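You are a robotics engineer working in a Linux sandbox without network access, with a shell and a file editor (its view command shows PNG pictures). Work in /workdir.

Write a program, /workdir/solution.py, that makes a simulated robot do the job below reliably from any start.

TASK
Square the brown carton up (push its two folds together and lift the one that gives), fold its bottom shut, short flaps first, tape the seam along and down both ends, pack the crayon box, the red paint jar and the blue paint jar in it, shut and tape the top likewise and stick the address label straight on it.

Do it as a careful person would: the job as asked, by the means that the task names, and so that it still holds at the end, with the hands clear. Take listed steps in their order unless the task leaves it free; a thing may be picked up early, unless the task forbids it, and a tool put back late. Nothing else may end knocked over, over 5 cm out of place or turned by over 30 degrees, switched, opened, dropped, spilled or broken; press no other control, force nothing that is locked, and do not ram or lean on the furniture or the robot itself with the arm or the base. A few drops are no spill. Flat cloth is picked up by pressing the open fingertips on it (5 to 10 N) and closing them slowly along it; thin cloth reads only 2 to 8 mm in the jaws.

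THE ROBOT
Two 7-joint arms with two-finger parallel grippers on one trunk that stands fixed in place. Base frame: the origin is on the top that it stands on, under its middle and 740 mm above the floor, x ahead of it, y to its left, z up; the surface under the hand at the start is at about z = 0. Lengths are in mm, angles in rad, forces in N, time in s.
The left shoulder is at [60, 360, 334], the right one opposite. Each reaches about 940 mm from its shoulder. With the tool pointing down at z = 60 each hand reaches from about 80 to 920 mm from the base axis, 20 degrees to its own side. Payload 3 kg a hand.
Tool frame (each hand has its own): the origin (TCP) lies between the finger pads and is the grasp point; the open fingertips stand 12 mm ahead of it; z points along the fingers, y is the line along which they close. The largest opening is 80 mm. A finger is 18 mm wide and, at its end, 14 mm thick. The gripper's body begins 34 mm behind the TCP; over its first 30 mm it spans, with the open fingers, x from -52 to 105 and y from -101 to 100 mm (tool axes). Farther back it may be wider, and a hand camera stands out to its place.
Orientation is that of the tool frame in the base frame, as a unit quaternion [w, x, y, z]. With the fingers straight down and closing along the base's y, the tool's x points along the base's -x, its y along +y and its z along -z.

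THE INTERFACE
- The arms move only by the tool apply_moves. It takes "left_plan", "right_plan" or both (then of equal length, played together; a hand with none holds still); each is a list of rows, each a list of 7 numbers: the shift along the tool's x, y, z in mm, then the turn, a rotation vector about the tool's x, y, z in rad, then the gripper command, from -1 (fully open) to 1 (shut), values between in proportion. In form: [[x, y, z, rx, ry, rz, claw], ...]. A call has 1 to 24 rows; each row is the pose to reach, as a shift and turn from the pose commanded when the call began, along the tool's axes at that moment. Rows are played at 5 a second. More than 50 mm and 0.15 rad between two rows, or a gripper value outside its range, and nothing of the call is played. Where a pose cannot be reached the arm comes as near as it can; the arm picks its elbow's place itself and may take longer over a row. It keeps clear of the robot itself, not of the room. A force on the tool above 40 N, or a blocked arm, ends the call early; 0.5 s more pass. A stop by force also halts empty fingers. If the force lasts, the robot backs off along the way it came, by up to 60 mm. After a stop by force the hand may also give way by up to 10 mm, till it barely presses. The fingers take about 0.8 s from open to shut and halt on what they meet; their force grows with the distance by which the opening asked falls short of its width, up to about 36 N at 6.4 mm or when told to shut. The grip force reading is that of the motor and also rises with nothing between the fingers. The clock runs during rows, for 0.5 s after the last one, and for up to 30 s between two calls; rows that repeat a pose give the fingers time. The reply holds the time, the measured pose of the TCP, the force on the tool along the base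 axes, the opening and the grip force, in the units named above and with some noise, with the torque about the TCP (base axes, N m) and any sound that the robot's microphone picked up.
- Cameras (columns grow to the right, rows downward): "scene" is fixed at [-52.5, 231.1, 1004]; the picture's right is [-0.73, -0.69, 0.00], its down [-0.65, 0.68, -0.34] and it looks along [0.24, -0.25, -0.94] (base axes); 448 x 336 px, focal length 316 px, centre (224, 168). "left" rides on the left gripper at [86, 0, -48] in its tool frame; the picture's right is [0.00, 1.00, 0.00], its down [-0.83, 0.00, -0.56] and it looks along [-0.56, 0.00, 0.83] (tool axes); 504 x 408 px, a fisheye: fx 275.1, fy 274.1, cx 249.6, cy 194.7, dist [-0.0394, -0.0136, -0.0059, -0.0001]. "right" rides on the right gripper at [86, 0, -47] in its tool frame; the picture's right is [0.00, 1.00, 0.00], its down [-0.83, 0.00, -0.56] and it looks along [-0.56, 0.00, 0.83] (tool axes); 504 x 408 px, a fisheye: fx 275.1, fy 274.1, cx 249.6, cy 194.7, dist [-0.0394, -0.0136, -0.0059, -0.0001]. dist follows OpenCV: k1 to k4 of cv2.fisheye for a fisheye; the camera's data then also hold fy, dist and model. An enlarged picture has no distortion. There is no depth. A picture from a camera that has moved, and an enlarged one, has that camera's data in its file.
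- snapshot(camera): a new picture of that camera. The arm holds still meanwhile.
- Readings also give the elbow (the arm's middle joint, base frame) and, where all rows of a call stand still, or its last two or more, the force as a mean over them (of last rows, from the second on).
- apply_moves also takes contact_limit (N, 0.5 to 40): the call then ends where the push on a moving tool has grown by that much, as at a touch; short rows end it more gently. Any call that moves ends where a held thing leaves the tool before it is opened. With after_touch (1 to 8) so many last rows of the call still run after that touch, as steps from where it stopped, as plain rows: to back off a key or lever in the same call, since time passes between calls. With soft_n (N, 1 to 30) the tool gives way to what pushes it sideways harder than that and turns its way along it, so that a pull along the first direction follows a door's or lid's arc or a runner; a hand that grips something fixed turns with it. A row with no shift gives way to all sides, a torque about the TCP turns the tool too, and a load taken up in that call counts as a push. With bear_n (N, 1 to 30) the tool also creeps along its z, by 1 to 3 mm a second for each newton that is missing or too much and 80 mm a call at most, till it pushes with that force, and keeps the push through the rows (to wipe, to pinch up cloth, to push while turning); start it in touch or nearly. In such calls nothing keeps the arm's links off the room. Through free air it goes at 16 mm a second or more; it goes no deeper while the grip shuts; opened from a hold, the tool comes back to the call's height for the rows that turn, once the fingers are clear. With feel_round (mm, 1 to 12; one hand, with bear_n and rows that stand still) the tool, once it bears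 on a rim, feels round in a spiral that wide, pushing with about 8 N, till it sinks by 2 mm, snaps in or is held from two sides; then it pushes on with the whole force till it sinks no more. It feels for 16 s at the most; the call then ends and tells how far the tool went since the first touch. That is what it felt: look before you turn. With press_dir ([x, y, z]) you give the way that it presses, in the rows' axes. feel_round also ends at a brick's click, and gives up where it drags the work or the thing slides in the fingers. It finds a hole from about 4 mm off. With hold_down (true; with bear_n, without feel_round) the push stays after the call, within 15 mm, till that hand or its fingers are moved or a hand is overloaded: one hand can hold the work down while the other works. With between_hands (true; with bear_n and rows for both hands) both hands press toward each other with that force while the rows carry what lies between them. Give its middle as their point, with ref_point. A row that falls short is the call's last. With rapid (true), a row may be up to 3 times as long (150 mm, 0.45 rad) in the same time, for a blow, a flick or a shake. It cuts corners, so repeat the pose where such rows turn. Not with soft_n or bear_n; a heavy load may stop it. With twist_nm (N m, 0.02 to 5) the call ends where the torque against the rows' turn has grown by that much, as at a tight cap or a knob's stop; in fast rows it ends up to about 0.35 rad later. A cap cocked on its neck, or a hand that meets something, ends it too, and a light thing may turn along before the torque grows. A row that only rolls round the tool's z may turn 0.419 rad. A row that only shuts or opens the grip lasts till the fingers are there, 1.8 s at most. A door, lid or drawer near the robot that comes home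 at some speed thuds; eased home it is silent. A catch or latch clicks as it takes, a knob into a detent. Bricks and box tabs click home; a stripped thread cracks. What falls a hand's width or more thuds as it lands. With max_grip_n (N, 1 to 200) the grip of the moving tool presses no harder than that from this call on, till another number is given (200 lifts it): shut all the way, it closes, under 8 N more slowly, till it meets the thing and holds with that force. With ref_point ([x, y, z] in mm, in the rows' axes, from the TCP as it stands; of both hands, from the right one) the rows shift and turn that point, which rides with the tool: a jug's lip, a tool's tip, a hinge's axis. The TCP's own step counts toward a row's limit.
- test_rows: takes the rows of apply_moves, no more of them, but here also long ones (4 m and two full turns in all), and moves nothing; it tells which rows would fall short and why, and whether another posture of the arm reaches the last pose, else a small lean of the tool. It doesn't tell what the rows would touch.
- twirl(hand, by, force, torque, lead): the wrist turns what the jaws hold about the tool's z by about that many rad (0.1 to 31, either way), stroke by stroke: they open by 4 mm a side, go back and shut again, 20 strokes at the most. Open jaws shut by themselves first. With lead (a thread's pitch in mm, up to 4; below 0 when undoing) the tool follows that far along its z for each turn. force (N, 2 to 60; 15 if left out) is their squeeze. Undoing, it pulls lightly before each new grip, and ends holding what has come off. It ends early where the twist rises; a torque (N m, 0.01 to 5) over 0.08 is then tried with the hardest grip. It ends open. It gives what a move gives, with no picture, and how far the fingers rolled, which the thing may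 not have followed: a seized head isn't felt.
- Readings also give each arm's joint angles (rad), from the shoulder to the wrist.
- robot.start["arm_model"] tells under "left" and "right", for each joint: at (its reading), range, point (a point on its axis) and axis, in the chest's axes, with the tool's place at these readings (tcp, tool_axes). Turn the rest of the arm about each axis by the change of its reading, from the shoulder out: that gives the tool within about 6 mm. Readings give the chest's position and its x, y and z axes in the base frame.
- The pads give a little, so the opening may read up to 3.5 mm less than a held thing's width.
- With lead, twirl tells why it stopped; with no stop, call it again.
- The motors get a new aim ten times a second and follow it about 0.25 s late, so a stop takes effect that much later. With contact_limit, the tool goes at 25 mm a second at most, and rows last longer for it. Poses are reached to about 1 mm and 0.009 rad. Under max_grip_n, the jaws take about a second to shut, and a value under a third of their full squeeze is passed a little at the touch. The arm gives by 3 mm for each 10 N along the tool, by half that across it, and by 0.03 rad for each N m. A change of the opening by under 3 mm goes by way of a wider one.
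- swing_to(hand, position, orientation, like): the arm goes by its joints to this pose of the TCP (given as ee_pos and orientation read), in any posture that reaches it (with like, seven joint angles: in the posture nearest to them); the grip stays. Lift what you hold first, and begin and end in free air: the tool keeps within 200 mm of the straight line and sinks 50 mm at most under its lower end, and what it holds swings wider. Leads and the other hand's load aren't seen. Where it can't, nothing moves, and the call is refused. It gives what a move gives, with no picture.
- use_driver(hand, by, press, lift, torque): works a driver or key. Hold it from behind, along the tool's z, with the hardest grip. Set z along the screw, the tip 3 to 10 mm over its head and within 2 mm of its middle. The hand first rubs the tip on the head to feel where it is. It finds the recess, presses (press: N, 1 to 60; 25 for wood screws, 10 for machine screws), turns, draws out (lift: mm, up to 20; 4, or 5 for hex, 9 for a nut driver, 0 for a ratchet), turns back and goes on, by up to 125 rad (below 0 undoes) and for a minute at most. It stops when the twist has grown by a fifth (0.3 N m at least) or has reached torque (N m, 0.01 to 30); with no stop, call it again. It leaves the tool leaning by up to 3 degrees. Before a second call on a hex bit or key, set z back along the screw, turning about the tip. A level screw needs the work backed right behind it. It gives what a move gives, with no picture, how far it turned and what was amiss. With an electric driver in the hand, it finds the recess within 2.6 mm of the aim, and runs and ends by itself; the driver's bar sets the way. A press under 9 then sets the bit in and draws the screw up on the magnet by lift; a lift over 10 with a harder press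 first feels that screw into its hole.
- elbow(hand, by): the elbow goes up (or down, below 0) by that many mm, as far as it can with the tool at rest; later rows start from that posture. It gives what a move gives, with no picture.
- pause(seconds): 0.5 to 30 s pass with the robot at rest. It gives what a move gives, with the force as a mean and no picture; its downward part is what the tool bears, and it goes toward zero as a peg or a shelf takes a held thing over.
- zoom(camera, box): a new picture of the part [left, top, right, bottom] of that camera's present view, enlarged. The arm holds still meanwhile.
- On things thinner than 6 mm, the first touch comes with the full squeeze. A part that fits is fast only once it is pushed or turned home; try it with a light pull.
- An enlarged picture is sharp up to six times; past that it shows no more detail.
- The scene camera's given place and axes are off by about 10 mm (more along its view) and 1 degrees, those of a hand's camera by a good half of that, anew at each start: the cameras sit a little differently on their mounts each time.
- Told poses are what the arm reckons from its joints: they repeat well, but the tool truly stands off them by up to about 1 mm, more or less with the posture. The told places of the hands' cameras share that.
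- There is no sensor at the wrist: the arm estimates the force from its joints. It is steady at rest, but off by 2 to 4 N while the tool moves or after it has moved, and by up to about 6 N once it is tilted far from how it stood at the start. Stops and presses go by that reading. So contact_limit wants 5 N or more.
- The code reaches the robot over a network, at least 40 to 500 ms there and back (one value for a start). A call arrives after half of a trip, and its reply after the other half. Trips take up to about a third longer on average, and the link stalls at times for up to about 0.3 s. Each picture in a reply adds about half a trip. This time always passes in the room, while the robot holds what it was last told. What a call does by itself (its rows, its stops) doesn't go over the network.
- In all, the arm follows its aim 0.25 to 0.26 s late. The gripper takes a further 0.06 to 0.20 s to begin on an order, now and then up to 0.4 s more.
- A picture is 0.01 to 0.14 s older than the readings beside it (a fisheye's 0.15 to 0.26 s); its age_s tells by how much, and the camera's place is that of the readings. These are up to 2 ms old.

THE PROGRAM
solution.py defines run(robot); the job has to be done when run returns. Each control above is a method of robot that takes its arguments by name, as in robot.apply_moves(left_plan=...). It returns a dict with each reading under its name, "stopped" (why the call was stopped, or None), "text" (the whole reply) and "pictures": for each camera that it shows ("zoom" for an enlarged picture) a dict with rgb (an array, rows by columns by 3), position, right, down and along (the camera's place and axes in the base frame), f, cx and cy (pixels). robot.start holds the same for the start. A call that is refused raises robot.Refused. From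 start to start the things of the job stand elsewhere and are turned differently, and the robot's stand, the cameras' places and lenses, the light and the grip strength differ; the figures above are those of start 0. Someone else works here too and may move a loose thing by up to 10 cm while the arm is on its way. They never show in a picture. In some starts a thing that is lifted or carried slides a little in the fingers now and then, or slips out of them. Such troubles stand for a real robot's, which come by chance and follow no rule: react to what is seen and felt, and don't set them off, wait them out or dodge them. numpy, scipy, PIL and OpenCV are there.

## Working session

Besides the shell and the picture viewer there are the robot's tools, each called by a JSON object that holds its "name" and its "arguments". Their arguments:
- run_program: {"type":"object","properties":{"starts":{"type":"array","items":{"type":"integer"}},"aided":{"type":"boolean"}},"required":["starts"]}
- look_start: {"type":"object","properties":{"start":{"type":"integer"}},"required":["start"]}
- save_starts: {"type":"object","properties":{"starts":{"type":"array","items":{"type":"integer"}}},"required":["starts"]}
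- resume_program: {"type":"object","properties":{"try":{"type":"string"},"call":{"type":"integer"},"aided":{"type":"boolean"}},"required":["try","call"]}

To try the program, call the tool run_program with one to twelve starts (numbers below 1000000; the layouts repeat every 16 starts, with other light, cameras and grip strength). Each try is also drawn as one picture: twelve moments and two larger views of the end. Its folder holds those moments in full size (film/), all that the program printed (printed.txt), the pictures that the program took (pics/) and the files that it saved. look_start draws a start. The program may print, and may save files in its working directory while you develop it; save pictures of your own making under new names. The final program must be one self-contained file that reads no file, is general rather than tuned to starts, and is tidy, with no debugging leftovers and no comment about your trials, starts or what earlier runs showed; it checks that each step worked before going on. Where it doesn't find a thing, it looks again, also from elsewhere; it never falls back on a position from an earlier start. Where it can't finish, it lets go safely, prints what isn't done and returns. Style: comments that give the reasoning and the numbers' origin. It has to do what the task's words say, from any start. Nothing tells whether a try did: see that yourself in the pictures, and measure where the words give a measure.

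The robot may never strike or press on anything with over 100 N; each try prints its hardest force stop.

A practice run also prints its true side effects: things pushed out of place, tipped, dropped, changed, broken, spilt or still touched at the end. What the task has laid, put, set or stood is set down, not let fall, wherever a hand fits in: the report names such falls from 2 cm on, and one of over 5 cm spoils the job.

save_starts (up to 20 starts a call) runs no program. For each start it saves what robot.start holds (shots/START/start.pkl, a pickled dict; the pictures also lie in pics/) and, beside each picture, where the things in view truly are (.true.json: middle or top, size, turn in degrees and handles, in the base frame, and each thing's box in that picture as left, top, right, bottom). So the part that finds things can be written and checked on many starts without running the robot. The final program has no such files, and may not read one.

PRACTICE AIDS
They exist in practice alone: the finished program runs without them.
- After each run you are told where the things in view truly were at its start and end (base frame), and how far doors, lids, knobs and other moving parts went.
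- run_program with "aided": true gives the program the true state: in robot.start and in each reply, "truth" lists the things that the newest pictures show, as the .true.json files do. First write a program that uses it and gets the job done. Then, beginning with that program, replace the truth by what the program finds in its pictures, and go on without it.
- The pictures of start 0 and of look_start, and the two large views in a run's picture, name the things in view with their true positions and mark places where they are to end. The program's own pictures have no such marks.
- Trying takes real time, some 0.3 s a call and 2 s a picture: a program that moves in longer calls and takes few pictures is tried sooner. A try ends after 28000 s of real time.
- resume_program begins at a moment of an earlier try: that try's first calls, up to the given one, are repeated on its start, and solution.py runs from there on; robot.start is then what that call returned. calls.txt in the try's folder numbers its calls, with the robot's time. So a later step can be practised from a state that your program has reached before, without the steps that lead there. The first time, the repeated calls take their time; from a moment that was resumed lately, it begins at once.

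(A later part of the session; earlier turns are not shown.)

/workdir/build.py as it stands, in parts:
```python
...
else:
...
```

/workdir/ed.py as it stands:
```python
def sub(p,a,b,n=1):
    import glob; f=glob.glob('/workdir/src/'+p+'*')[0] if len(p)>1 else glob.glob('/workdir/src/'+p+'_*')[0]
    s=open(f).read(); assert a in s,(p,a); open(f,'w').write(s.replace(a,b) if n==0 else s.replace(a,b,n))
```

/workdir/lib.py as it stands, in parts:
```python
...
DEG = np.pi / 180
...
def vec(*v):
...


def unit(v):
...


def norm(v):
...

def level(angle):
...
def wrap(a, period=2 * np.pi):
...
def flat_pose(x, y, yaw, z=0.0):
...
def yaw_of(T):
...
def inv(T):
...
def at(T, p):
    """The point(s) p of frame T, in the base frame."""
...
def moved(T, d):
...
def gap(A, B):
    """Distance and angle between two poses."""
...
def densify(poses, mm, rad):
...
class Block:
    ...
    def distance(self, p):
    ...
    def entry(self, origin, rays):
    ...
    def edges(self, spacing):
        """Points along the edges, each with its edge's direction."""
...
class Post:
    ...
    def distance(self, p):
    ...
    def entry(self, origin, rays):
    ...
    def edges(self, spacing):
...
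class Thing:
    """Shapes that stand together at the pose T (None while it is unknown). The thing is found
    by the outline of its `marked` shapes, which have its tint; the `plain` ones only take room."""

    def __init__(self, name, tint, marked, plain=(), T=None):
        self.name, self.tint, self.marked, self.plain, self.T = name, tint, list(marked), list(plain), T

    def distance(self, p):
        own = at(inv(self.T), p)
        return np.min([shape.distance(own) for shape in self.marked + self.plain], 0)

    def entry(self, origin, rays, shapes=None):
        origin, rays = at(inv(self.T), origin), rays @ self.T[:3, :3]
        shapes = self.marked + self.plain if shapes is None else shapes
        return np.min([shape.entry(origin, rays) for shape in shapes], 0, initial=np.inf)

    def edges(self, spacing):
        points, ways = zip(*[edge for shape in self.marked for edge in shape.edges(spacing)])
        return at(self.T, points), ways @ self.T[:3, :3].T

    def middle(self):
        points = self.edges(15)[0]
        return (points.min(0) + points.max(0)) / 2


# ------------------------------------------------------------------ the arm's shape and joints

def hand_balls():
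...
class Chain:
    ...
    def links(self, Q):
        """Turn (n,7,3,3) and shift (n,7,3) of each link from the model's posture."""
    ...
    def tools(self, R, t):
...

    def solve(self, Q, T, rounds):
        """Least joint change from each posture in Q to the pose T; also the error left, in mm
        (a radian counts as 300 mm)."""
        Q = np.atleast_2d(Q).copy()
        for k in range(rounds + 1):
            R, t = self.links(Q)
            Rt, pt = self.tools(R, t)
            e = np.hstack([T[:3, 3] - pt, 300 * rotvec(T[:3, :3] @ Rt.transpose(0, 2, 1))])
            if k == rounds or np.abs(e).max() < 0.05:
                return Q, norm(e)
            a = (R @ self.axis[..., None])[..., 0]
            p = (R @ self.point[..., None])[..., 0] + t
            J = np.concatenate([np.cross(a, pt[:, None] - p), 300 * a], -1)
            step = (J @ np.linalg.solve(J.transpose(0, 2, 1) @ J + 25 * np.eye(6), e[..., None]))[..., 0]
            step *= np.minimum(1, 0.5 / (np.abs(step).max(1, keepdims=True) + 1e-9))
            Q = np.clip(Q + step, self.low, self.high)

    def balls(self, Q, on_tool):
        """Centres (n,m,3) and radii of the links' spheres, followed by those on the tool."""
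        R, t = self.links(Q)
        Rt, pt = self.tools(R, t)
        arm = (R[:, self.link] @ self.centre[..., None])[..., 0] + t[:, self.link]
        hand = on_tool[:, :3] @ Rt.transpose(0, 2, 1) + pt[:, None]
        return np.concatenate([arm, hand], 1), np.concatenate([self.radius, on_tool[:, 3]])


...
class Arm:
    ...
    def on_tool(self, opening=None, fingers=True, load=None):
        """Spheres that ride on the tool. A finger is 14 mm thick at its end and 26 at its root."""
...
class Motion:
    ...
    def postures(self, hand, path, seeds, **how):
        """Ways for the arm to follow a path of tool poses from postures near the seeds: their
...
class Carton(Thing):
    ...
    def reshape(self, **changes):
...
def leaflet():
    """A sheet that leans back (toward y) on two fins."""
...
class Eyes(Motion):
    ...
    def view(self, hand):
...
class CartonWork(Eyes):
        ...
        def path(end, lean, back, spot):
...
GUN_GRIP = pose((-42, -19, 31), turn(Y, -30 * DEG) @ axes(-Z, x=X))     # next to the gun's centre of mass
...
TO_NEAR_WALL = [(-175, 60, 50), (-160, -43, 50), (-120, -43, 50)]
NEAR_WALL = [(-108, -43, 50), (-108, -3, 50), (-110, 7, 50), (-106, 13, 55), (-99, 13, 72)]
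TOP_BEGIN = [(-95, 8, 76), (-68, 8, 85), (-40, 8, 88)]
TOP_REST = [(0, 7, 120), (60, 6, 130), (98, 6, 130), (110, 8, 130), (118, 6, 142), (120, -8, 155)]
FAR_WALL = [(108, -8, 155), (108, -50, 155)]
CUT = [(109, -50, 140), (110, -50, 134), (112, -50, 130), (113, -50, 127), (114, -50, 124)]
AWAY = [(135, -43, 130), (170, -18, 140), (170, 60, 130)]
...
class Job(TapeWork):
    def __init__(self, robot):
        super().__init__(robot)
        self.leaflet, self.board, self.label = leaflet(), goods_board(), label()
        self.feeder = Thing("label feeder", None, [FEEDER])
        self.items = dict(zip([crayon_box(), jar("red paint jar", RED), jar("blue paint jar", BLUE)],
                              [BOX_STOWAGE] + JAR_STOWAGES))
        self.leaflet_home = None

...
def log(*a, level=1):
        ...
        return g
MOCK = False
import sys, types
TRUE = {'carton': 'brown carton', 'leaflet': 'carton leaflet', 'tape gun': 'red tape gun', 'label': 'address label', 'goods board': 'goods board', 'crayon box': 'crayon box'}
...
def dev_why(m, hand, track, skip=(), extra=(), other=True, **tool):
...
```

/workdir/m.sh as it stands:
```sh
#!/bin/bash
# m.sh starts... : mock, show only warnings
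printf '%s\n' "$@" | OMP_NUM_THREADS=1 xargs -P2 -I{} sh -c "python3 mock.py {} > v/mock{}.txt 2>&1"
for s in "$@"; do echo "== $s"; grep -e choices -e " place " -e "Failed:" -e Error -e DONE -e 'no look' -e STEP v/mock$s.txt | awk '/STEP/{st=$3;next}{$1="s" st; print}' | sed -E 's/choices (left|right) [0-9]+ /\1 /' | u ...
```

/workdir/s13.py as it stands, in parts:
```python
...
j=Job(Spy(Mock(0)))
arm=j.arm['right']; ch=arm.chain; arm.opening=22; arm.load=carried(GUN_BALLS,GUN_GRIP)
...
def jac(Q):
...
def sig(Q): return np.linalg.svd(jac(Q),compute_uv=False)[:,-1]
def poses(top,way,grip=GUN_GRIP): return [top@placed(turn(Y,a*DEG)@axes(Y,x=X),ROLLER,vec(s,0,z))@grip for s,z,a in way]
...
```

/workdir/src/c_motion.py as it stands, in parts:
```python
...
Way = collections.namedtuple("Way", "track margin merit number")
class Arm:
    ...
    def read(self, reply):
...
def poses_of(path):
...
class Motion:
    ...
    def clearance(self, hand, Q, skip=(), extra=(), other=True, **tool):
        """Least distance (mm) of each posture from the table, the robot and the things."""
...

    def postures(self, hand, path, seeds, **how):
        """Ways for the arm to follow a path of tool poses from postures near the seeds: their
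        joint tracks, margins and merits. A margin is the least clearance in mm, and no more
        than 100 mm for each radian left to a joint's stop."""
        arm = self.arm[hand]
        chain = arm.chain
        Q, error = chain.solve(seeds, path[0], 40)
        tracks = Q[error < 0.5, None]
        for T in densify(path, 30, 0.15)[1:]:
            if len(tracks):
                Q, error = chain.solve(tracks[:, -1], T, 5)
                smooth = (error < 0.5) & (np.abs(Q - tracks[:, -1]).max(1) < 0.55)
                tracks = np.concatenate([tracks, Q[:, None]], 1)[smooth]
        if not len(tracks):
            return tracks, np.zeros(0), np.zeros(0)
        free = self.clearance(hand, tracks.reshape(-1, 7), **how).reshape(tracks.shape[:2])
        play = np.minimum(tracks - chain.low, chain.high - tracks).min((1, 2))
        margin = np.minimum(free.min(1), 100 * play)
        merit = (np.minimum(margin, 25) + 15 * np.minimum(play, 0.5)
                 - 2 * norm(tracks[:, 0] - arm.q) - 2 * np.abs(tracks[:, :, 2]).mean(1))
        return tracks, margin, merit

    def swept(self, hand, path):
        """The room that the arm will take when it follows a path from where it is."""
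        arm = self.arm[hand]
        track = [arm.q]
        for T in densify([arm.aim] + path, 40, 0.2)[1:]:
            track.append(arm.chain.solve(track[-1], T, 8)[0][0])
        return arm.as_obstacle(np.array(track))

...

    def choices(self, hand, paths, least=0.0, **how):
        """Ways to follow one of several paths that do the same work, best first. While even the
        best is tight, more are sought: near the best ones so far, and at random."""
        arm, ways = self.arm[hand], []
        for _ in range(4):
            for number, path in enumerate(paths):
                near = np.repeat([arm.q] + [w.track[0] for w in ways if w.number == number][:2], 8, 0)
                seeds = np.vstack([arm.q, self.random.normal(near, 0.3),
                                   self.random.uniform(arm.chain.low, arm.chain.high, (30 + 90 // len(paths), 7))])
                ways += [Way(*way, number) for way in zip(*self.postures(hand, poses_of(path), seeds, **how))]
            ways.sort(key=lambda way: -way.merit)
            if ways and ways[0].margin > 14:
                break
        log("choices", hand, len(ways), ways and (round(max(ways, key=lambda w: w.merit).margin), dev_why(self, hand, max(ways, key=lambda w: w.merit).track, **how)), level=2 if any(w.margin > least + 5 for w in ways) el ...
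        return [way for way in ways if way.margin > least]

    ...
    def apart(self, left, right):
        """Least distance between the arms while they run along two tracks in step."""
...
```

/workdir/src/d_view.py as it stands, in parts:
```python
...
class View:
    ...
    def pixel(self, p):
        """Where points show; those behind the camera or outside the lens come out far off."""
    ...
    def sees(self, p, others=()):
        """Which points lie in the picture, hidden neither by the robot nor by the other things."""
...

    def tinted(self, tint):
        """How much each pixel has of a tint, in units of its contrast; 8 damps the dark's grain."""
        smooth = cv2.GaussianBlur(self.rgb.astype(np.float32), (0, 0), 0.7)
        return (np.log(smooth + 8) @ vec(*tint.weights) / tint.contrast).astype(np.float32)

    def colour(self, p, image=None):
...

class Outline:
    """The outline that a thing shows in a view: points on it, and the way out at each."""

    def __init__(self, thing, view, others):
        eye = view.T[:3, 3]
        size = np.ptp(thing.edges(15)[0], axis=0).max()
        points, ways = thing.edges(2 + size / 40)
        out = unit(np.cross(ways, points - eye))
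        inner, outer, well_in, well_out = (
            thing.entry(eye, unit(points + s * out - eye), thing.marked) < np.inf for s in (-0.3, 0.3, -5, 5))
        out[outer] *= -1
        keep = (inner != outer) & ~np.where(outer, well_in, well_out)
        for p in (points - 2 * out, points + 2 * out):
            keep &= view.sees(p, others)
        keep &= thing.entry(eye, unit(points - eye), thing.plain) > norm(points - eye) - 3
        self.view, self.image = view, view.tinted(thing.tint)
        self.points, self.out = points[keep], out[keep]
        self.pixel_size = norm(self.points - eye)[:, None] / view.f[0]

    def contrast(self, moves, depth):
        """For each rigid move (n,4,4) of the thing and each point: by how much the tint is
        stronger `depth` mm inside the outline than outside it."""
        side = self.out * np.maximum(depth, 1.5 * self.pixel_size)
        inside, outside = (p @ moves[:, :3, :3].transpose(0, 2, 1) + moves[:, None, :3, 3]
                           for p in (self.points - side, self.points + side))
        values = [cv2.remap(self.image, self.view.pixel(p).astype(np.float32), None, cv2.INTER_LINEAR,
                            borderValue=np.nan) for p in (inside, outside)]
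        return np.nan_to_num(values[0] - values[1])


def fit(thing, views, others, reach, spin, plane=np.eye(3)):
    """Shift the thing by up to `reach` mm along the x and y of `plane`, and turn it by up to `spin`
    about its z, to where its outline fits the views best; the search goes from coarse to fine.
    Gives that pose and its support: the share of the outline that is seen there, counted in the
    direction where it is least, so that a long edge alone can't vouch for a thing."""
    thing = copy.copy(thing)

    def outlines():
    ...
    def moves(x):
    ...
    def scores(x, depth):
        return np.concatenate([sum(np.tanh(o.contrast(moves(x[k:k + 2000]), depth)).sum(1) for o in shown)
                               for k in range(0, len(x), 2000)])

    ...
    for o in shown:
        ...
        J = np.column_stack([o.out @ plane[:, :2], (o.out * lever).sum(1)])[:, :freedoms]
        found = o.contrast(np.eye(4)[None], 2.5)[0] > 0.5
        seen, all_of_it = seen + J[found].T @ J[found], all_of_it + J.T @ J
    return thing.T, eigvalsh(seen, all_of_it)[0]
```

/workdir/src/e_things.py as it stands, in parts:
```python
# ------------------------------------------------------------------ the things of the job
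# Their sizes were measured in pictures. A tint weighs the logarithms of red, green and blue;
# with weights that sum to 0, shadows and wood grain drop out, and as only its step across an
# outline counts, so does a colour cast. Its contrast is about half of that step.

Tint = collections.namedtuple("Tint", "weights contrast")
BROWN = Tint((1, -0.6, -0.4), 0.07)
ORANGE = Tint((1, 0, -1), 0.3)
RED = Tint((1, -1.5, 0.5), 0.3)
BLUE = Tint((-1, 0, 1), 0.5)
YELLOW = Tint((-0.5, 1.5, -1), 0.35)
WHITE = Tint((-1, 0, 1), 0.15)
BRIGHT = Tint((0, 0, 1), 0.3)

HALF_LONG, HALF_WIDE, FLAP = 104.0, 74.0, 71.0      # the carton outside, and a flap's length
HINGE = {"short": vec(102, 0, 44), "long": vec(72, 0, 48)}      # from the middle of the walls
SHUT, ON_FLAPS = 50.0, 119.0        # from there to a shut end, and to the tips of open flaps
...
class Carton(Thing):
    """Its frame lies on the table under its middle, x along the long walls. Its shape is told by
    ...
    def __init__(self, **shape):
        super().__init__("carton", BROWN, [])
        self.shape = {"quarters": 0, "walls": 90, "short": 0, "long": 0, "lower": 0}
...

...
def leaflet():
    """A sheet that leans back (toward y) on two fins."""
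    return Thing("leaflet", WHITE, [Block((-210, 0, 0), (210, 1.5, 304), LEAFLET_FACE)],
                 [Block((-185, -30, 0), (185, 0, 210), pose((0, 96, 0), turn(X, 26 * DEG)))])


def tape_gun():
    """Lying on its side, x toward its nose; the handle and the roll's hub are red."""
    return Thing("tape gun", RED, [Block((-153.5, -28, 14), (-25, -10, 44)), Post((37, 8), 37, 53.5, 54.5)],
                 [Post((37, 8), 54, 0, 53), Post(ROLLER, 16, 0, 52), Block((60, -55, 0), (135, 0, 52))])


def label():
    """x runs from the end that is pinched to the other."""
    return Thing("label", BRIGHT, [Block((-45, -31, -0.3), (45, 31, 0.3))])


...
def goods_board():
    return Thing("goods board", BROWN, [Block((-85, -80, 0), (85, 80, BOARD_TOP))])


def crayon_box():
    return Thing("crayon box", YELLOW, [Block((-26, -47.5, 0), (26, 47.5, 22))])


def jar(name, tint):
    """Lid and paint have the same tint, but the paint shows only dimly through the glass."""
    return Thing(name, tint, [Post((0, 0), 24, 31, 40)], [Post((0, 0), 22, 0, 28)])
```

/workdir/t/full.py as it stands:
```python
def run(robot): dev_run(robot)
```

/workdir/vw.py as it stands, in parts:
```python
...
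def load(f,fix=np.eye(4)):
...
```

```bash
cd /workdir && cat > s14.py <<'EOF'
from s13 import *
j.things=[]
def manifold(T,n=150):
    Q,e=ch.solve(j.random.uniform(ch.low,ch.high,(n,7)),T,40); Q=Q[(e<.5)&(Q[:,1]>0)]
    out=[]; front=Q
    for it in range(25):
        new=[]
        for q in front:
            if not out or np.abs(np.array(out)-q).max(1).min()>0.07: out.append(q); new.append(q)
        if not new: break
        new=np.array(new); N=np.linalg.svd(jac(new))[0][:,:,-1]
        Q,e=ch.solve(np.vstack([new+.15*N,new-.15*N]),T,8); front=Q[e<.5]
    return np.array(out)
def ev(top,way,grip=GUN_GRIP,show=False):
    P=poses(top,way,grip); M=manifold(P[0])
    if not len(M): return '-'
    tr,mg,me=j.postures('right',P,M,other=False)
    if not len(tr): return '-'
    s=np.array([sig(t).min() for t in tr]); sc=np.minimum(mg,s/3); k=sc.argmax()
    B,r=ch.balls(tr[k],arm.on_tool()); lf=(j.leaflet.distance(B)-r).min()
    if show:
        for i in np.argsort(tr[:,0,4]): print(round(mg[i]),round(s[i]),tr[i,0],dev_why(j,'right',tr[i],other=False))
    return f'{mg[k]:.0f}/{s[k]:.0f}/n{(sc>8).sum()}/L{lf:.0f}'
def wayg(g,first=0): return ([(s,z,max(a,g)) for s,z,a in TO_NEAR_WALL+NEAR_WALL]+TOP_BEGIN+TOP_REST+FAR_WALL+CUT+AWAY)[first:]
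if __name__=='__main__':
  for x,y in ((460,-145),(460,-110),(490,-145),(430,-145)):
    for yaw in (98,105,112):
        print(x,y,yaw,[ev(flat_pose(x,y,yaw*DEG,z),wayg(g,1)) for z in (169,100) for g in (50,62)],flush=True)
EOF
time python3 s14.py
```

```text
460 -145 98 ['18/60/n7/L76', '19/66/n5/L108', '15/94/n7/L64', '14/84/n6/L92']
460 -145 105 ['18/49/n4/L61', '20/61/n7/L94', '21/93/n11/L40', '21/93/n9/L81']
460 -145 112 ['9/54/n1/L48', '22/60/n3/L85', '21/92/n9/L-12', '22/92/n14/L47']
460 -110 98 ['20/77/n6/L107', '20/77/n6/L138', '14/64/n3/L95', '15/54/n5/L125']
460 -110 105 ['23/58/n9/L92', '23/66/n8/L126', '23/95/n8/L55', '20/82/n7/L112']
460 -110 112 ['19/43/n3/L56', '27/48/n8/L118', '24/94/n11/L10', '23/92/n11/L64']
490 -145 98 ['26/67/n8/L65', '26/72/n7/L95', '22/76/n6/L52', '22/79/n7/L85']
490 -145 105 ['15/56/n6/L51', '22/53/n9/L83', '25/96/n11/L12', '26/77/n9/L73']
490 -145 112 ['9/55/n1/L38', '32/48/n5/L76', '20/90/n8/L-26', '21/91/n14/L22']
430 -145 98 ['-1/56/n0/L92', '-4/58/n0/L125', '3/84/n0/L72', '5/86/n0/L104']
430 -145 105 ['8/34/n1/L74', '10/41/n2/L105', '13/86/n3/L57', '12/87/n3/L92']
430 -145 112 ['14/39/n1/L61', '16/41/n3/L95', '15/88/n5/L15', '15/88/n5/L65']
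real	0m10.045s
user	0m9.479s
sys	0m0.266s
```

```bash
cd /workdir && python3 - <<'EOF'
from ed import sub
sub('b','''            a = (R @ self.axis[..., None])[..., 0]
            p = (R @ self.point[..., None])[..., 0] + t
            J = np.concatenate([np.cross(a, pt[:, None] - p), 300 * a], -1)
''','''            J = self.jacobians(R, t)
''')
sub('b','''    def solve(self, Q, T, rounds):
        """Least joint change from each posture in Q to the pose T; also the error left, in mm
        (a radian counts as 300 mm)."""
''','''    def jacobians(self, R, t):
        """How each joint shifts and turns the tool, as (n,7,6); a radian counts as 300 mm."""
        a = (R @ self.axis[..., None])[..., 0]
        p = (R @ self.point[..., None])[..., 0] + t
        return np.concatenate([np.cross(a, self.tools(R, t)[1][:, None] - p), 300 * a], -1)

    def agility(self, Q):
        """How far (mm) a radian of joint motion takes the tool in its worst direction."""
        return np.linalg.svd(self.jacobians(*self.links(Q)), compute_uv=False)[:, -1]

    def solve(self, Q, T, rounds):
        """Least joint change from each posture in Q to the pose T; also the error left, in mm."""
''')
sub('b','''    def balls(self, Q, on_tool):''','''    def all_postures(self, T, seeds):
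        """Postures that reach the pose T, some 0.1 rad apart. With seven joints they form curves,
        which are walked along from the solutions that the seeds lead to."""
        found = np.zeros((0, 7))
        Q, error = self.solve(seeds, T, 40)
        while True:
            known = len(found)
            for q in Q[error < 0.5]:
                if np.abs(found - q).max(1).min(initial=1) > 0.07:
                    found = np.vstack([found, q])
            new = found[known:]
            if not len(new):
                return found
            idle = 0.16 * np.linalg.svd(self.jacobians(*self.links(new)))[0][:, :, -1]
            Q, error = self.solve(np.clip(np.vstack([new + idle, new - idle]), self.low, self.high), T, 6)

    def balls(self, Q, on_tool):''')
s=open('src/c_motion.py').read()
a=s.index('    def postures(self'); b=s.index('    def swept(self')
s=s[:a]+'''    def ways_along(self, hand, path, **how):
        """Ways for the arm to follow a path of tool poses: their joint tracks, margins and merits.
        A margin is the least clearance in mm, and no more than 100 mm for each radian left to a
        joint's stop. Tracks of low agility have little merit: the real arm strays from them."""
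        arm = self.arm[hand]
        chain = arm.chain
        seeds = np.vstack([arm.q, self.random.uniform(chain.low, chain.high, (100, 7))])
        tracks = chain.all_postures(path[0], seeds)[:, None]
        for T in densify(path, 30, 0.15)[1:]:
            if len(tracks):
                Q, error = chain.solve(tracks[:, -1], T, 5)
                smooth = (error < 0.5) & (np.abs(Q - tracks[:, -1]).max(1) < 0.55)
                tracks = np.concatenate([tracks, Q[:, None]], 1)[smooth]
        if not len(tracks):
            return []
        Q, shape = tracks.reshape(-1, 7), tracks.shape[:2]
        play = np.minimum(tracks - chain.low, chain.high - tracks).min((1, 2))
        margin = np.minimum(self.clearance(hand, Q, **how).reshape(shape).min(1), 100 * play)
        ease = np.minimum(margin, np.minimum(chain.agility(Q).reshape(shape).min(1) / 3, 25))
        merit = ease + 15 * np.minimum(play, 0.5) - 2 * norm(tracks[:, 0] - arm.q) - 2 * np.abs(tracks[:, :, 2]).mean(1)
        return zip(tracks, margin, merit)

'''+s[b:]
a=s.index('    def choices(self'); b=s.index('        log("choices"')
s=s[:a]+'''    def choices(self, hand, paths, least=0.0, **how):
        """Ways to follow one of several paths that do the same work, best first."""
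        ways = [Way(*way, number) for number, path in enumerate(paths)
                for way in self.ways_along(hand, poses_of(path), **how)]
        ways.sort(key=lambda way: -way.merit)
'''+s[b:]
open('src/c_motion.py','w').write(s)
EOF
python3 build.py t/full.py && time ./m.sh 3 10
```

```text
== 3
s3 place [460.0 -145.0] 112.0 8;s6 place [420.0 -212.0] 114.0 7.56;s6 place [450.0 -212.0] 114.0 -5.98;s6 place [420.0 -242.0] 114.0 7.36;s6 place [450.0 -242.0] 114.0 -5.98;s6 place [420.0 -272.0] 114.0 8;s13 place [460.0 -145.0] 112.0 8;s15 right (3 other0@(5, 41)/6);s16 place [300.0 -130.0] 100.0 8;s18 DONE 734.8 real 93 cpu 91;
== 10
s3 place [460.0 -145.0] 112.0 8;s6 place [420.0 -212.0] 114.0 -15.9;s6 place [450.0 -212.0] 114.0 -5.95;s6 place [420.0 -242.0] 114.0 -14.6;s6 place [450.0 -242.0] 114.0 -6.94;s6 place [420.0 -272.0] 114.0 -15.4;s6 place [450.0 -272.0] 114.0 -5.95;s6 place [420.0 -302.0] 114.0 7.14;s6 place [450.0 -302.0] 114.0 -5.95;s12 right (2 leaflet@(4, 15)/36);s13 place [460.0 -145.0] 112.0 8;s15 right (3 other0@(5, 41)/6);s16 place [300.0 -190.0] 100.0 8;s18 DONE 731.3 real 102 cpu 97;
real	1m42.353s
user	2m59.691s
sys	0m9.031s
```

```bash
cd /workdir && cat sp.py; ls runs/052*/spot*car*.pkl runs/053*/spot*car*.pkl | wc -l; grep -h "spot carton" runs/052*/log.txt runs/053*/log.txt | awk '{printf "%s r%s s%s %s %s %s %s | ", $1,$4,$6,$13,$14,$15,$17} NR%3==0{print ""}'
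```

```text
import sys,pickle
from vw import *
def show(files,cols=4,s=0.7):
    ims=[]
    for f in files:
        thing,views,others,reach,spin,T,t=pickle.load(open(f,'rb')); thing.T=T
        for v in views[:4]:
            im=draw(v,[thing],s,others); cv2.putText(im,f.split('/',1)[1][4:-4],(4,14),0,.45,(0,255,255)); ims.append(im)
    sheet(ims,cols)
if __name__=='__main__': show(sys.argv[3:],int(sys.argv[1]),float(sys.argv[2]))
45
#31 r180 s0.72 [-0.51 -1.25] -0.41 2.00 | #45 r16 s0.63 [0.38 -0.45] -0.65 2.00 | #52 r16 s0.94 [-0.04 -0.29] 0.28 2.00 | 
#59 r16 s0.90 [-0.77 -0.81] 0.28 2.00 | #84 r16 s0.54 [0.33 -0.39] 0.39 2.00 | #97 r16 s0.44 [3.00 -0.19] 0.88 119.0 | 
#97 r130 s0.44 [3.00 -0.19] 0.88 119.0 | #100 r200 s0.20 [1.99 -1.35] 0.66 119.0 | #106 r200 s0.20 [0.98 -0.89] 0.54 119.0 | 
#113 r200 s0.27 [4.39 0.01] -0.47 119.0 | #119 r200 s0.27 [2.35 -0.04] 0.21 119.0 | #126 r200 s0.37 [1.51 -0.00] 0.43 119.0 | 
#133 r200 s0.36 [0.43 1.15] 0.99 119.0 | #139 r200 s0.31 [-0.62 4.87] 1.89 119.0 | #146 r200 s0.39 [-1.45 4.43] 1.78 119.0 | 
#153 r200 s0.50 [2.53 1.95] -0.47 119.0 | #160 r200 s0.31 [2.70 1.82] -0.24 119.0 | #33 r180 s0.89 [-0.20 -0.41] 0.04 2.00 | 
#49 r16 s0.96 [-1.11 0.46] 0.40 2.00 | #56 r16 s0.97 [-1.34 0.91] 0.28 2.00 | #62 r16 s0.81 [-2.03 -0.61] 0.28 2.00 | 
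#86 r16 s0.51 [3.05 0.15] 0.17 2.00 | #99 r16 s0.64 [2.65 0.70] 0.22 119.0 | #110 r16 s0.32 [5.64 -0.10] -0.96 119.0 | 
#139 r16 s0.39 [4.99 -1.42] 0.13 119.0 | #31 r180 s0.78     | #47 r16 s0.71 [-0.49 0.38] -0.15 2.00 | 
#54 r16 s0.83 [-0.00 0.21] -0.76 2.00 | #60 r16 s0.65 [-1.01 -0.04] -0.16 2.00 | #84 r16 s0.55 [2.01 0.61] 0.17 2.00 | 
#97 r16 s0.59 [0.84 0.63] 0.33 119.0 | #108 r16 s0.32 [7.65 2.62] -0.15 119.0 | #108 r130 s0.32 [7.65 2.62] -0.15 119.0 | 
#113 r200 s0.35 [-1.23 10.9] 2.67 119.0 | #120 r200 s0.38 [-0.96 10.1] 2.67 119.0 | #126 r200 s0.22 [1.39 1.62] 1.15 119.0 | 
#132 r16 s0.33 [4.00 2.34] -0.26 119.0 | #159 r16 s0.47 [-0.12 0.16] 0.88 119.0 | #161 r16 s0.46 [0.16 -0.38] 0.76 119.0 | 
#230 r16 s0.52 [3.13 -0.58] -0.21 119.0 | #248 r16 s0.62 [3.92 0.60] 0.08 145.0 | #261 r16 s0.43 [2.58 1.83] 0.36 50.0 | 
#272 r16 s0.44 [4.58 6.19] 0.90 50.0 | #286 r16 s0.53 [1.91 1.70] 0.17 50.0 | #301 r16 s0.36 [-2.21 1.13] 0.17 50.0 | 
#316 r16 s0.04 [0.41 -0.36] 0.17 50.0 | #331 r16 s0.62 [0.55 -1.25] 0.17 50.0 | #344 r16 s0.15 [4.61 0.20] -0.21 50.0 | 
#358 r16 s0.39 [3.67 1.65] 0.33 50.0 | #382 r16 s0.56 [1.58 1.40] 0.80 50.0 | 
```

```bash
cd /workdir && cat vw.py | sed -n 1,60p; python3 sp.py 4 0.75 runs/053_start3/spot{108_car16,132_car16,261_car16,272_car16,316_car16,344_car16,358_car16,382_car16}.pkl
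```

```text
from lib import *
import json,glob,time
def load(f,fix=np.eye(4)):
    d=json.load(open(f[:-4]+'.json')); d['rgb']=cv2.imread(f)[:,:,::-1]; return View(d,fix)
def ortho(v,T,x0,x1,y0,y1,s,step=10):
    xs=np.arange(x0,x1,1/s); ys=np.arange(y1,y0,-1/s)
    im=v.colour(grid(T,xs,ys)).clip(0,255).astype(np.uint8)[:,:,::-1].copy(); o=im.copy()
    if step:
        for x in range(int(np.ceil(x0/step))*step,int(x1),step):
            u=int(round((x-x0)*s)); cv2.line(o,(u,0),(u,9999),(0,255,0),1)
        for y in range(int(np.ceil(y0/step))*step,int(y1),step):
            u=int(round((y1-y)*s)); cv2.line(o,(0,u),(9999,u),(0,255,0),1)
        im=cv2.addWeighted(im,.75,o,.25,0)
        for x in range(int(np.ceil(x0/step))*step,int(x1),step): cv2.putText(im,str(x),(int((x-x0)*s)+1,10),0,.35,(255,255,255))
        for y in range(int(np.ceil(y0/step))*step,int(y1),step): cv2.putText(im,str(y),(0,int((y1-y)*s)-1),0,.35,(255,255,255))
    return im
def sheet(ims,cols,f='v/m.png'):
    h=max(i.shape[0] for i in ims); w=max(i.shape[1] for i in ims); rows=-(-len(ims)//cols)
    o=np.zeros((rows*h,cols*w,3),np.uint8)
    for k,i in enumerate(ims): o[k//cols*h:k//cols*h+i.shape[0],k%cols*w:k%cols*w+i.shape[1]]=i if i.ndim==3 else i[...,None]
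    cv2.imwrite(f,o)
def draw(v,things,s=1.0,others=()):
    im=cv2.resize(v.rgb[:,:,::-1],None,fx=s,fy=s,interpolation=cv2.INTER_CUBIC)
    for t in things:
        o=Outline(t,v,[u for u in list(things)+list(others) if u is not t])
        if not len(o.points): continue
        for p,c in zip(v.pixel(o.points),o.contrast(np.eye(4)[None],2.5)[0]):
            cv2.circle(im,tuple((((p+.5)*s-.5)*16).round().astype(int)),16,(0,255,0) if c>.5 else (255,0,255),-1,cv2.LINE_AA,4)
    return im
```

View /workdir/v/m.png

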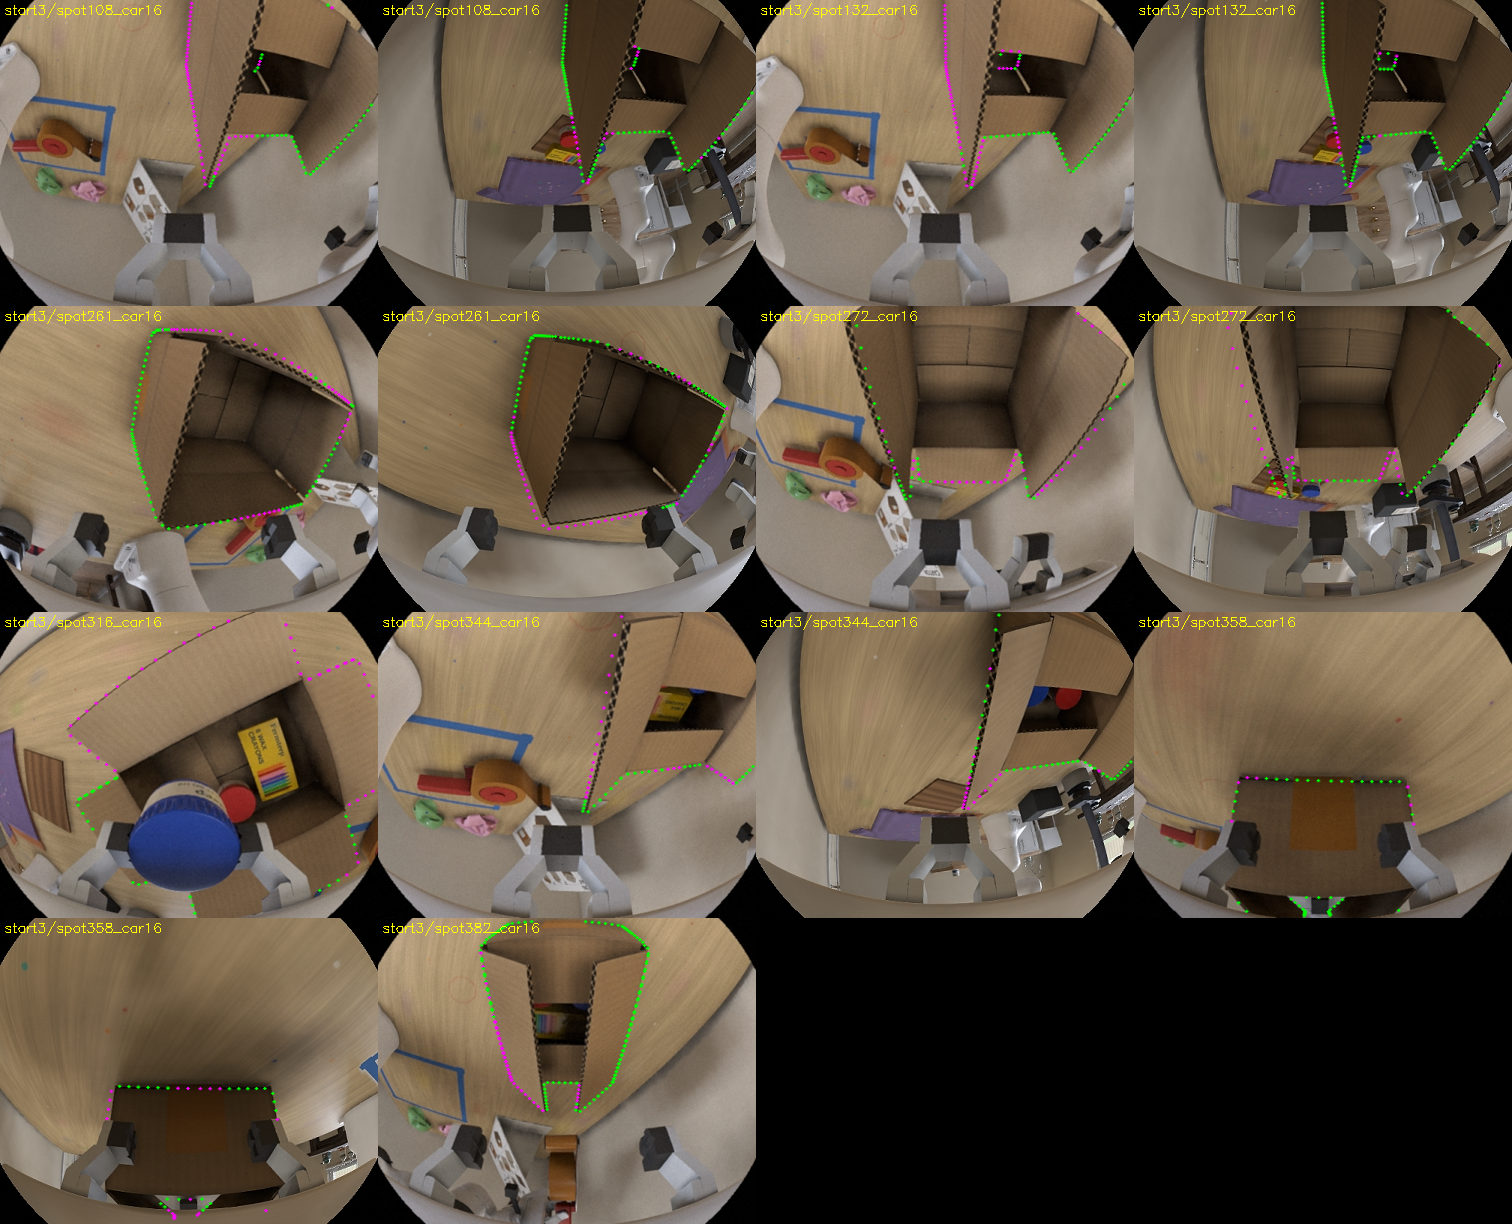

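```bash
cd /workdir && python3 - <<'EOF'
from ed import sub
sub('d','''        """How much each pixel has of a tint, in units of its contrast; 8 damps the dark's grain."""
        smooth = cv2.GaussianBlur(self.rgb.astype(np.float32), (0, 0), 0.7)
        return (np.log(smooth + 8) @ vec(*tint.weights) / tint.contrast).astype(np.float32)
''','''        """How much each pixel has of each tint; adding 8 damps the grain in the dark."""
        smooth = cv2.GaussianBlur(self.rgb.astype(np.float32), (0, 0), 0.7)
        return (np.log(smooth + 8) @ np.transpose(tints)).astype(np.float32)
''')
sub('d','def tinted(self, tint):','def tinted(self, tints):')
s=open('src/d_view.py').read()
a=s.index('class Outline:'); b=s.index('def fit(')
s=s[:a]+'''class Outline:
    """Where a thing stands out from what lies behind it in a view: points, and the way out at each."""

    def __init__(self, thing, view, others):
        eye = view.T[:3, 3]
        points, ways = thing.edges(2 + thing.size() / 40)
        across, distance = np.cross(ways, unit(points - eye)), norm(points - eye)
        out = unit(across)
        depths = np.array([thing.entry(eye, unit(points + s * out - eye), thing.marked) - distance
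                           for s in (-0.3, 0.3, -5, 5)])
        inner, outer, well_in, well_out = depths < 40
        out[outer] *= -1
        keep = (inner != outer) & ~np.where(outer, well_in, well_out) & (depths[:2].min(0) > -8)
        for p in (points - 2 * out, points + 2 * out):
            keep &= view.sees(p, others)
        keep &= thing.entry(eye, unit(points - eye), thing.plain) > distance - 3
        self.view, self.image = view, view.tinted(thing.tints)
        self.points, self.out = points[keep], out[keep]
        self.weight = norm(across[keep])        # an edge seen from its end counts for little
        self.pixel_size = distance[keep, None] / view.f[0]

    def contrast(self, moves, depth):
        """For each rigid move (n,4,4) of the thing and each point: by how much one of its tints is
        stronger `depth` mm inside the outline than outside it."""
        side = self.out * np.maximum(depth, 1.5 * self.pixel_size)
        inside, outside = (p @ moves[:, :3, :3].transpose(0, 2, 1) + moves[:, None, :3, 3]
                           for p in (self.points - side, self.points + side))
        values = [cv2.remap(self.image, self.view.pixel(p).astype(np.float32), None, cv2.INTER_LINEAR,
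                            borderValue=[np.nan] * 4) for p in (inside, outside)]
        return np.nan_to_num(np.atleast_3d(values[0] - values[1])).max(2)


'''+s[b:]
s=s.replace("sum(np.tanh(o.contrast(moves(x[k:k + 2000]), depth)).sum(1) for o in shown)","sum(np.tanh(o.contrast(moves(x[k:k + 2000]), depth)) @ o.weight for o in shown)")
s=s.replace('''        found = o.contrast(np.eye(4)[None], 2.5)[0] > 0.5
        seen, all_of_it = seen + J[found].T @ J[found], all_of_it + J.T @ J
''','''        found = np.any([o.contrast(np.eye(4)[None], depth)[0] > 0.5 for depth in (2, 2 + thing.size() / 80)], 0)
        seen, all_of_it = seen + J.T * o.weight * found @ J, all_of_it + J.T * o.weight @ J
''')
open('src/d_view.py','w').write(s)
sub('a','which have its tint;','which have its tints;')
sub('a','''name, tint, marked, plain=(), T=None):
        self.name, self.tint, self.marked, self.plain, self.T = name, tint,''','''name, tints, marked, plain=(), T=None):
        self.name, self.tints, self.marked, self.plain, self.T = name, tints,''')
sub('a','''        return (points.min(0) + points.max(0)) / 2
''','''        return (points.min(0) + points.max(0)) / 2

    def size(self):
        return np.ptp(self.edges(15)[0], axis=0).max()
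''')
s=open('src/e_things.py').read()
a=s.index('# Their sizes'); b=s.index('HALF_LONG, HALF_WIDE')
s=s[:a]+'''# Their sizes were measured in pictures. A tint weighs the logarithms of red, green and blue;
# with weights that sum to 0, shadows and wood grain drop out, and as only its step across an
# outline counts, so does a colour cast. Each is divided by about half of that step.

BROWN = vec(1, -0.6, -0.4) / 0.07
ORANGE = vec(1, 0, -1) / 0.3
RED = vec(1, -1.5, 0.5) / 0.3
BLUE = vec(-1, 0, 1) / 0.5
YELLOW = vec(-0.5, 1.5, -1) / 0.35
WHITE = vec(-1, 0, 1) / 0.15
BRIGHT = vec(0, 0, 1) / 0.3
# Card in a glare is no browner than the table, only redder; against its own inside it differs in light.
CARD = [BROWN, 6 * RED, 0.7 * BRIGHT, -0.7 * BRIGHT]

'''+s[b:]
for x in ('"leaflet", WHITE','"tape gun", RED','"label", BRIGHT','"goods board", BROWN','"crayon box", YELLOW'):
    n,t=x.split(', '); s=s.replace(x,f'{n}, [{t}]')
s=s.replace('"carton", BROWN','"carton", CARD').replace('Thing(name, tint,','Thing(name, [tint],')
open('src/e_things.py','w').write(s)
sub('i','"label feeder", None','"label feeder", []')
sub('dev','MOCK = False','MOCK = False\nTint = collections.namedtuple("Tint", "weights contrast")')
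EOF
python3 build.py t/full.py
cat > ft.py <<'EOF'
import sys,pickle,os
os.environ['OMP_NUM_THREADS']='1'
from vw import *
from multiprocessing import Pool
NEW={'carton':lambda t:Carton(**t.shape),'leaflet':lambda t:leaflet(),'tape gun':lambda t:tape_gun(),'label':lambda t:label(),'goods board':lambda t:goods_board(),'crayon box':lambda t:crayon_box(),'red paint jar':lambda t:jar(t.name,RED),'blue paint jar':lambda t:jar(t.name,BLUE)}
def get(f):
    thing,views,others,reach,spin,T,t=pickle.load(open(f,'rb')); n=NEW[thing.name](thing); n.T=thing.T
    return n,views,others,reach,spin,T,t
def one(f):
    cv2.setNumThreads(1)
    thing,views,others,reach,spin,T0,t=get(f); t0=time.time()
    T,s=fit(thing,views,others,reach,spin); dt=time.time()-t0
    e=''
    if t:
        flat=thing.name=='carton' and thing.shape['walls']<10
        e=at(inv(T),t.get('mid',t['centre']))+X*70*flat
        if thing.name=='carton' and not flat and 'mid' not in t:
            e[0]-=70*np.cos(thing.shape['walls']*DEG)
            if abs(e[1])>40: e[1]-=(2+70*np.sin(thing.shape['walls']*DEG))*np.sign(e[1])
        e=f"{e[0]:.0f},{e[1]:.0f},{wrap(t['yaw']-yaw_of(T)/DEG,90):.1f}"
    rng=np.random.default_rng(0); false=0; wide=[]
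    for k in range(N):
        thing.T=moved(T,level(rng.uniform(0,6.3))*rng.uniform(30,100))@flat_pose(0,0,rng.uniform(-.3,.3))
        F,sf=fit(thing,views,others,16,6*DEG*bool(spin)); false=max(false,sf)
        if k<NW:
            F,sf=fit(thing,views,others,130,45*DEG*bool(spin))
            if gap(F,T)[0]>5: wide.append(f'{gap(F,T)[0]:.0f}@{sf:.2f}')
    return f"{f.split('/')[1][9:]}/{f.split('/')[2][4:-4]} {s:.2f} e{e} f{false:.2f} {' '.join(wide)}"
if __name__=='__main__':
    N,NW=int(sys.argv[1]),int(sys.argv[2])
    fs=sorted(sys.argv[3:],key=lambda f:(f.split('/')[1],int(f.split('spot')[1].split('_')[0])))
    print(' | '.join(Pool(2).map(one,fs,1)))
EOF
sed -i 's/thing,views,others,reach,spin,T,t=pickle.load(open(f,.rb.)); thing.T=T/thing,views,others,reach,spin,T,t=get(f); thing.T=fit(thing,views,others,reach,spin)[0]/; s/^from vw import \*/from ft import */' sp.py
sed -i 's/o.contrast(np.eye(4)\[None\],2.5)\[0\])/np.max([o.contrast(np.eye(4)[None],d)[0] for d in (2,2+t.size()\/80)],0))/' vw.py
time python3 ft.py 5 2 runs/05[23]*/spot*car16.pkl runs/05[23]*/spot*car180.pkl runs/053*/spot*car200.pkl
```

```text
Traceback (most recent call last):
  File "/workdir/ft.py", line 31, in <module>
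    fs=sorted(sys.argv[3:],key=lambda f:(f.split('/')[1],int(f.split('spot')[1].split('_')[0])))
  File "/workdir/ft.py", line 31, in <lambda>
    fs=sorted(sys.argv[3:],key=lambda f:(f.split('/')[1],int(f.split('spot')[1].split('_')[0])))
                                                         ~~~^^^^^^^^^^^^^^^^^^^^^^^^^^^^^^^^^^
ValueError: invalid literal for int() with base 10: '*car180.pkl'

real	0m0.448s
user	0m0.406s
sys	0m0.032s
```

```bash
cd /workdir && time python3 ft.py 5 2 runs/05[23]*/spot*car16.pkl runs/053*/spot*car200.pkl
```

```text
2/45_car16 0.75 e1,-0,-0.6 f0.70  | 2/84_car16 0.76 e0,-0,1.0 f0.66  | 2/97_car16 0.85 e2,0,1.0 f0.78  | 10/49_car16 0.94 e-1,0,0.4 f0.21  | 10/56_car16 0.95 e-1,1,-0.1 f0.92  | 10/62_car16 0.94 e-2,-1,0.3 f0.94  | 10/86_car16 0.75 e3,0,0.2 f0.49  | 10/99_car16 0.94 e2,1,0.4 f0.87  | 10/110_car16 0.91 e7,0,-1.1 f0.80  | 10/139_car16 0.82 e5,-0,-1.1 f0.21  | 3/47_car16 0.88 e-0,0,-0.1 f0.20  | 3/54_car16 0.89 e-1,0,-0.6 f0.89  | 3/60_car16 0.94 e-0,-0,-0.2 f0.94  | 3/84_car16 0.75 e2,0,0.1 f0.31  | 3/97_car16 0.93 e0,1,0.6 f0.77  | 3/108_car16 0.92 e6,2,-0.1 f0.81  | 3/113_car200 0.56 e-0,-2,2.3 f0.58  | 3/120_car200 0.63 e0,-2,2.3 f0.61  | 3/126_car200 0.83 e2,-0,0.7 f0.24  | 3/132_car16 0.91 e6,2,-0.0 f0.82  | 3/159_car16 0.86 e2,1,-0.1 f0.24  | 3/161_car16 0.83 e2,0,0.0 f0.28  | 3/230_car16 0.85 e3,-0,-0.5 f0.40  | 3/248_car16 0.77 e4,1,0.1 f0.47 21@0.11 | 3/261_car16 0.84 e-0,-4,-0.2 f0.80  | 3/272_car16 0.83 e-0,1,-0.8 f0.66  | 3/286_car16 0.78 e3,1,0.3 f0.44 184@0.08 | 3/301_car16 0.80 e0,1,0.1 f0.21 161@0.36 | 3/316_car16 0.80 e0,-0,0.3 f0.31 88@0.56 127@0.21 | 3/331_car16 0.91 e1,-2,-0.4 f0.89  | 3/344_car16 0.91 e4,4,-0.7 f0.38  | 3/358_car16 0.78 e3,1,1.0 f0.52  | 3/382_car16 0.85 e1,1,0.8 f0.73 
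real	1m39.806s
user	3m5.764s
sys	0m11.022s
```

```bash
cd /workdir && python3 - <<'EOF'
s=open('ft.py').read()
s=s.replace("false=max(false,sf)","false=max(false,(round(sf,2),round(gap(F,T)[0]),round(gap(F,T)[1]/DEG))) if gap(F,T)[0]>5 or gap(F,T)[1]>.05 else false").replace("false=0;","false=(0,0,0);").replace("f{false:.2f}","f{false[0]:.2f}/{false[1]}/{false[2]}")
open('ft.py','w').write(s)
EOF
time python3 ft.py 12 0 runs/05[23]*/spot*car16.pkl; python3 sp.py 4 0.6 runs/053_start3/spot{113_car200,261_car16,248_car16,286_car16,316_car16}.pkl
```

```text
2/45_car16 0.75 e1,-0,-0.6 f0.18/73/25  | 2/84_car16 0.76 e0,-0,1.0 f0.66/6/1  | 2/97_car16 0.85 e2,0,1.0 f0.78/6/1  | 10/49_car16 0.94 e-1,0,0.4 f0.23/50/12  | 10/56_car16 0.95 e-1,1,-0.1 f0.07/37/15  | 10/62_car16 0.94 e-2,-1,0.3 f0.17/43/19  | 10/86_car16 0.75 e3,0,0.2 f0.49/5/0  | 10/99_car16 0.94 e2,1,0.4 f0.26/31/21  | 10/110_car16 0.91 e7,0,-1.1 f0.24/49/23  | 10/139_car16 0.82 e5,-0,-1.1 f0.23/88/1  | 3/47_car16 0.88 e-0,0,-0.1 f0.20/75/3  | 3/54_car16 0.89 e-1,0,-0.6 f0.11/61/4  | 3/60_car16 0.94 e-0,-0,-0.2 f0.22/79/0  | 3/84_car16 0.75 e2,0,0.1 f0.31/7/1  | 3/97_car16 0.93 e0,1,0.6 f0.24/34/21  | 3/108_car16 0.92 e6,2,-0.1 f0.27/109/1  | 3/132_car16 0.91 e6,2,-0.0 f0.36/45/24  | 3/159_car16 0.86 e2,1,-0.1 f0.27/82/1  | 3/161_car16 0.83 e2,0,0.0 f0.28/12/0  | 3/230_car16 0.85 e3,-0,-0.5 f0.40/6/4  | 3/248_car16 0.77 e4,1,0.1 f0.47/78/1  | 3/261_car16 0.84 e-0,-4,-0.2 f0.39/33/20  | 3/272_car16 0.83 e-0,1,-0.8 f0.66/7/0  | 3/286_car16 0.78 e3,1,0.3 f0.44/86/1  | 3/301_car16 0.80 e0,1,0.1 f0.30/78/9  | 3/316_car16 0.80 e0,-0,0.3 f0.33/84/18  | 3/331_car16 0.91 e1,-2,-0.4 f0.50/35/11  | 3/344_car16 0.91 e4,4,-0.7 f0.40/45/10  | 3/358_car16 0.78 e3,1,1.0 f0.52/6/4  | 3/382_car16 0.85 e1,1,0.8 f0.73/7/0 
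real	1m26.329s
user	2m43.279s
sys	0m7.757s
```

View /workdir/v/m.png

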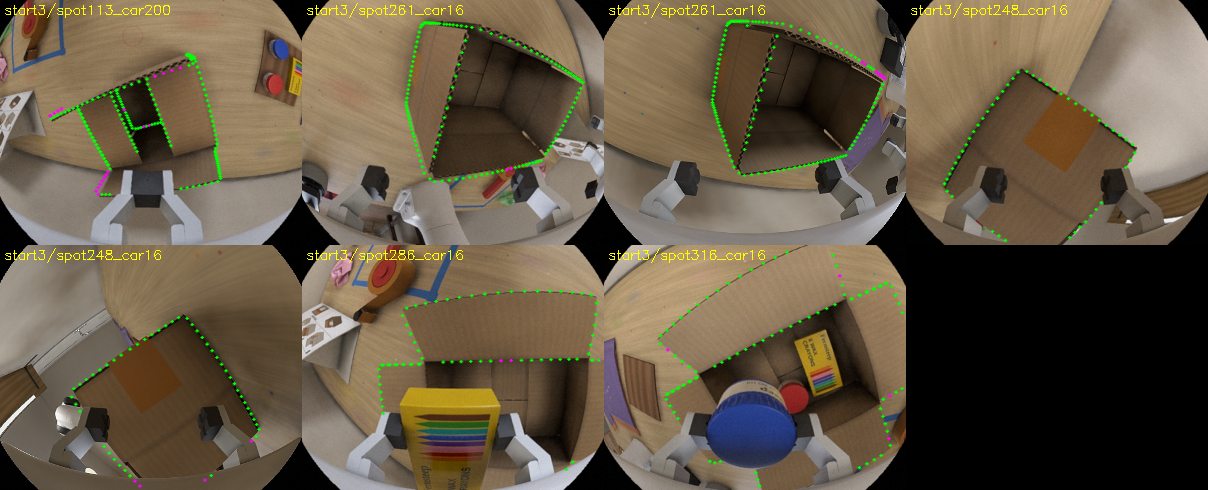

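```bash
cd /workdir; time python3 ft.py 8 1 $(ls runs/05[23]*/spot*.pkl | grep -v _car)
```

```text
2/31_tap160 0.98 e-1,-3,0.6 f0.16/30/6  | 2/35_lea16 0.55 e1,1,0.7 f0.48/15/0  | 2/41_lea16 0.55 e1,0,0.3 f0.47/15/1  | 10/39_lea16 0.48 e-0,1,-0.1 f0.33/18/6  | 10/45_lea16 0.47 e-0,1,0.4 f0.21/71/1  | 10/122_tap16 0.88 e0,-1,-0.2 f0.06/93/7  | 3/35_lea16 0.49 e-2,-1,0.4 f0.46/13/0  | 3/42_lea16 0.47 e-3,0,-0.2 f0.50/15/1  | 3/145_tap16 0.51 e-2,0,-1.0 f0.21/32/10  | 3/206_tap16 0.55 e-2,-2,1.4 f0.20/25/8  | 3/281_cra16 0.89 e-2,-0,0.2 f0.22/36/1  | 3/292_cra16 0.90 e2,-0,0.8 f0.20/46/4  | 3/296_red16 0.91 e0,-0,-12.0 f0.39/5/8  | 3/307_red16 0.92 e1,-1,31.2 f0.24/20/8  | 3/311_blu16 0.92 e-0,-0,-12.0 f0.30/4/8  | 3/322_blu16 0.92 e-1,-1,30.2 f0.26/103/1  | 3/371_tap16 0.56 e-2,-2,1.2 f0.17/6/9 
real	0m11.439s
user	0m19.460s
sys	0m1.907s
```

```bash
cd /workdir && python3 sp.py 3 0.9 runs/053_start3/spot{35_lea16,42_lea16,145_tap16,206_tap16}.pkl runs/053_start10/spot122_tap16.pkl runs/053_start10/spot39_lea16.pkl
```

```text
(no output)
```

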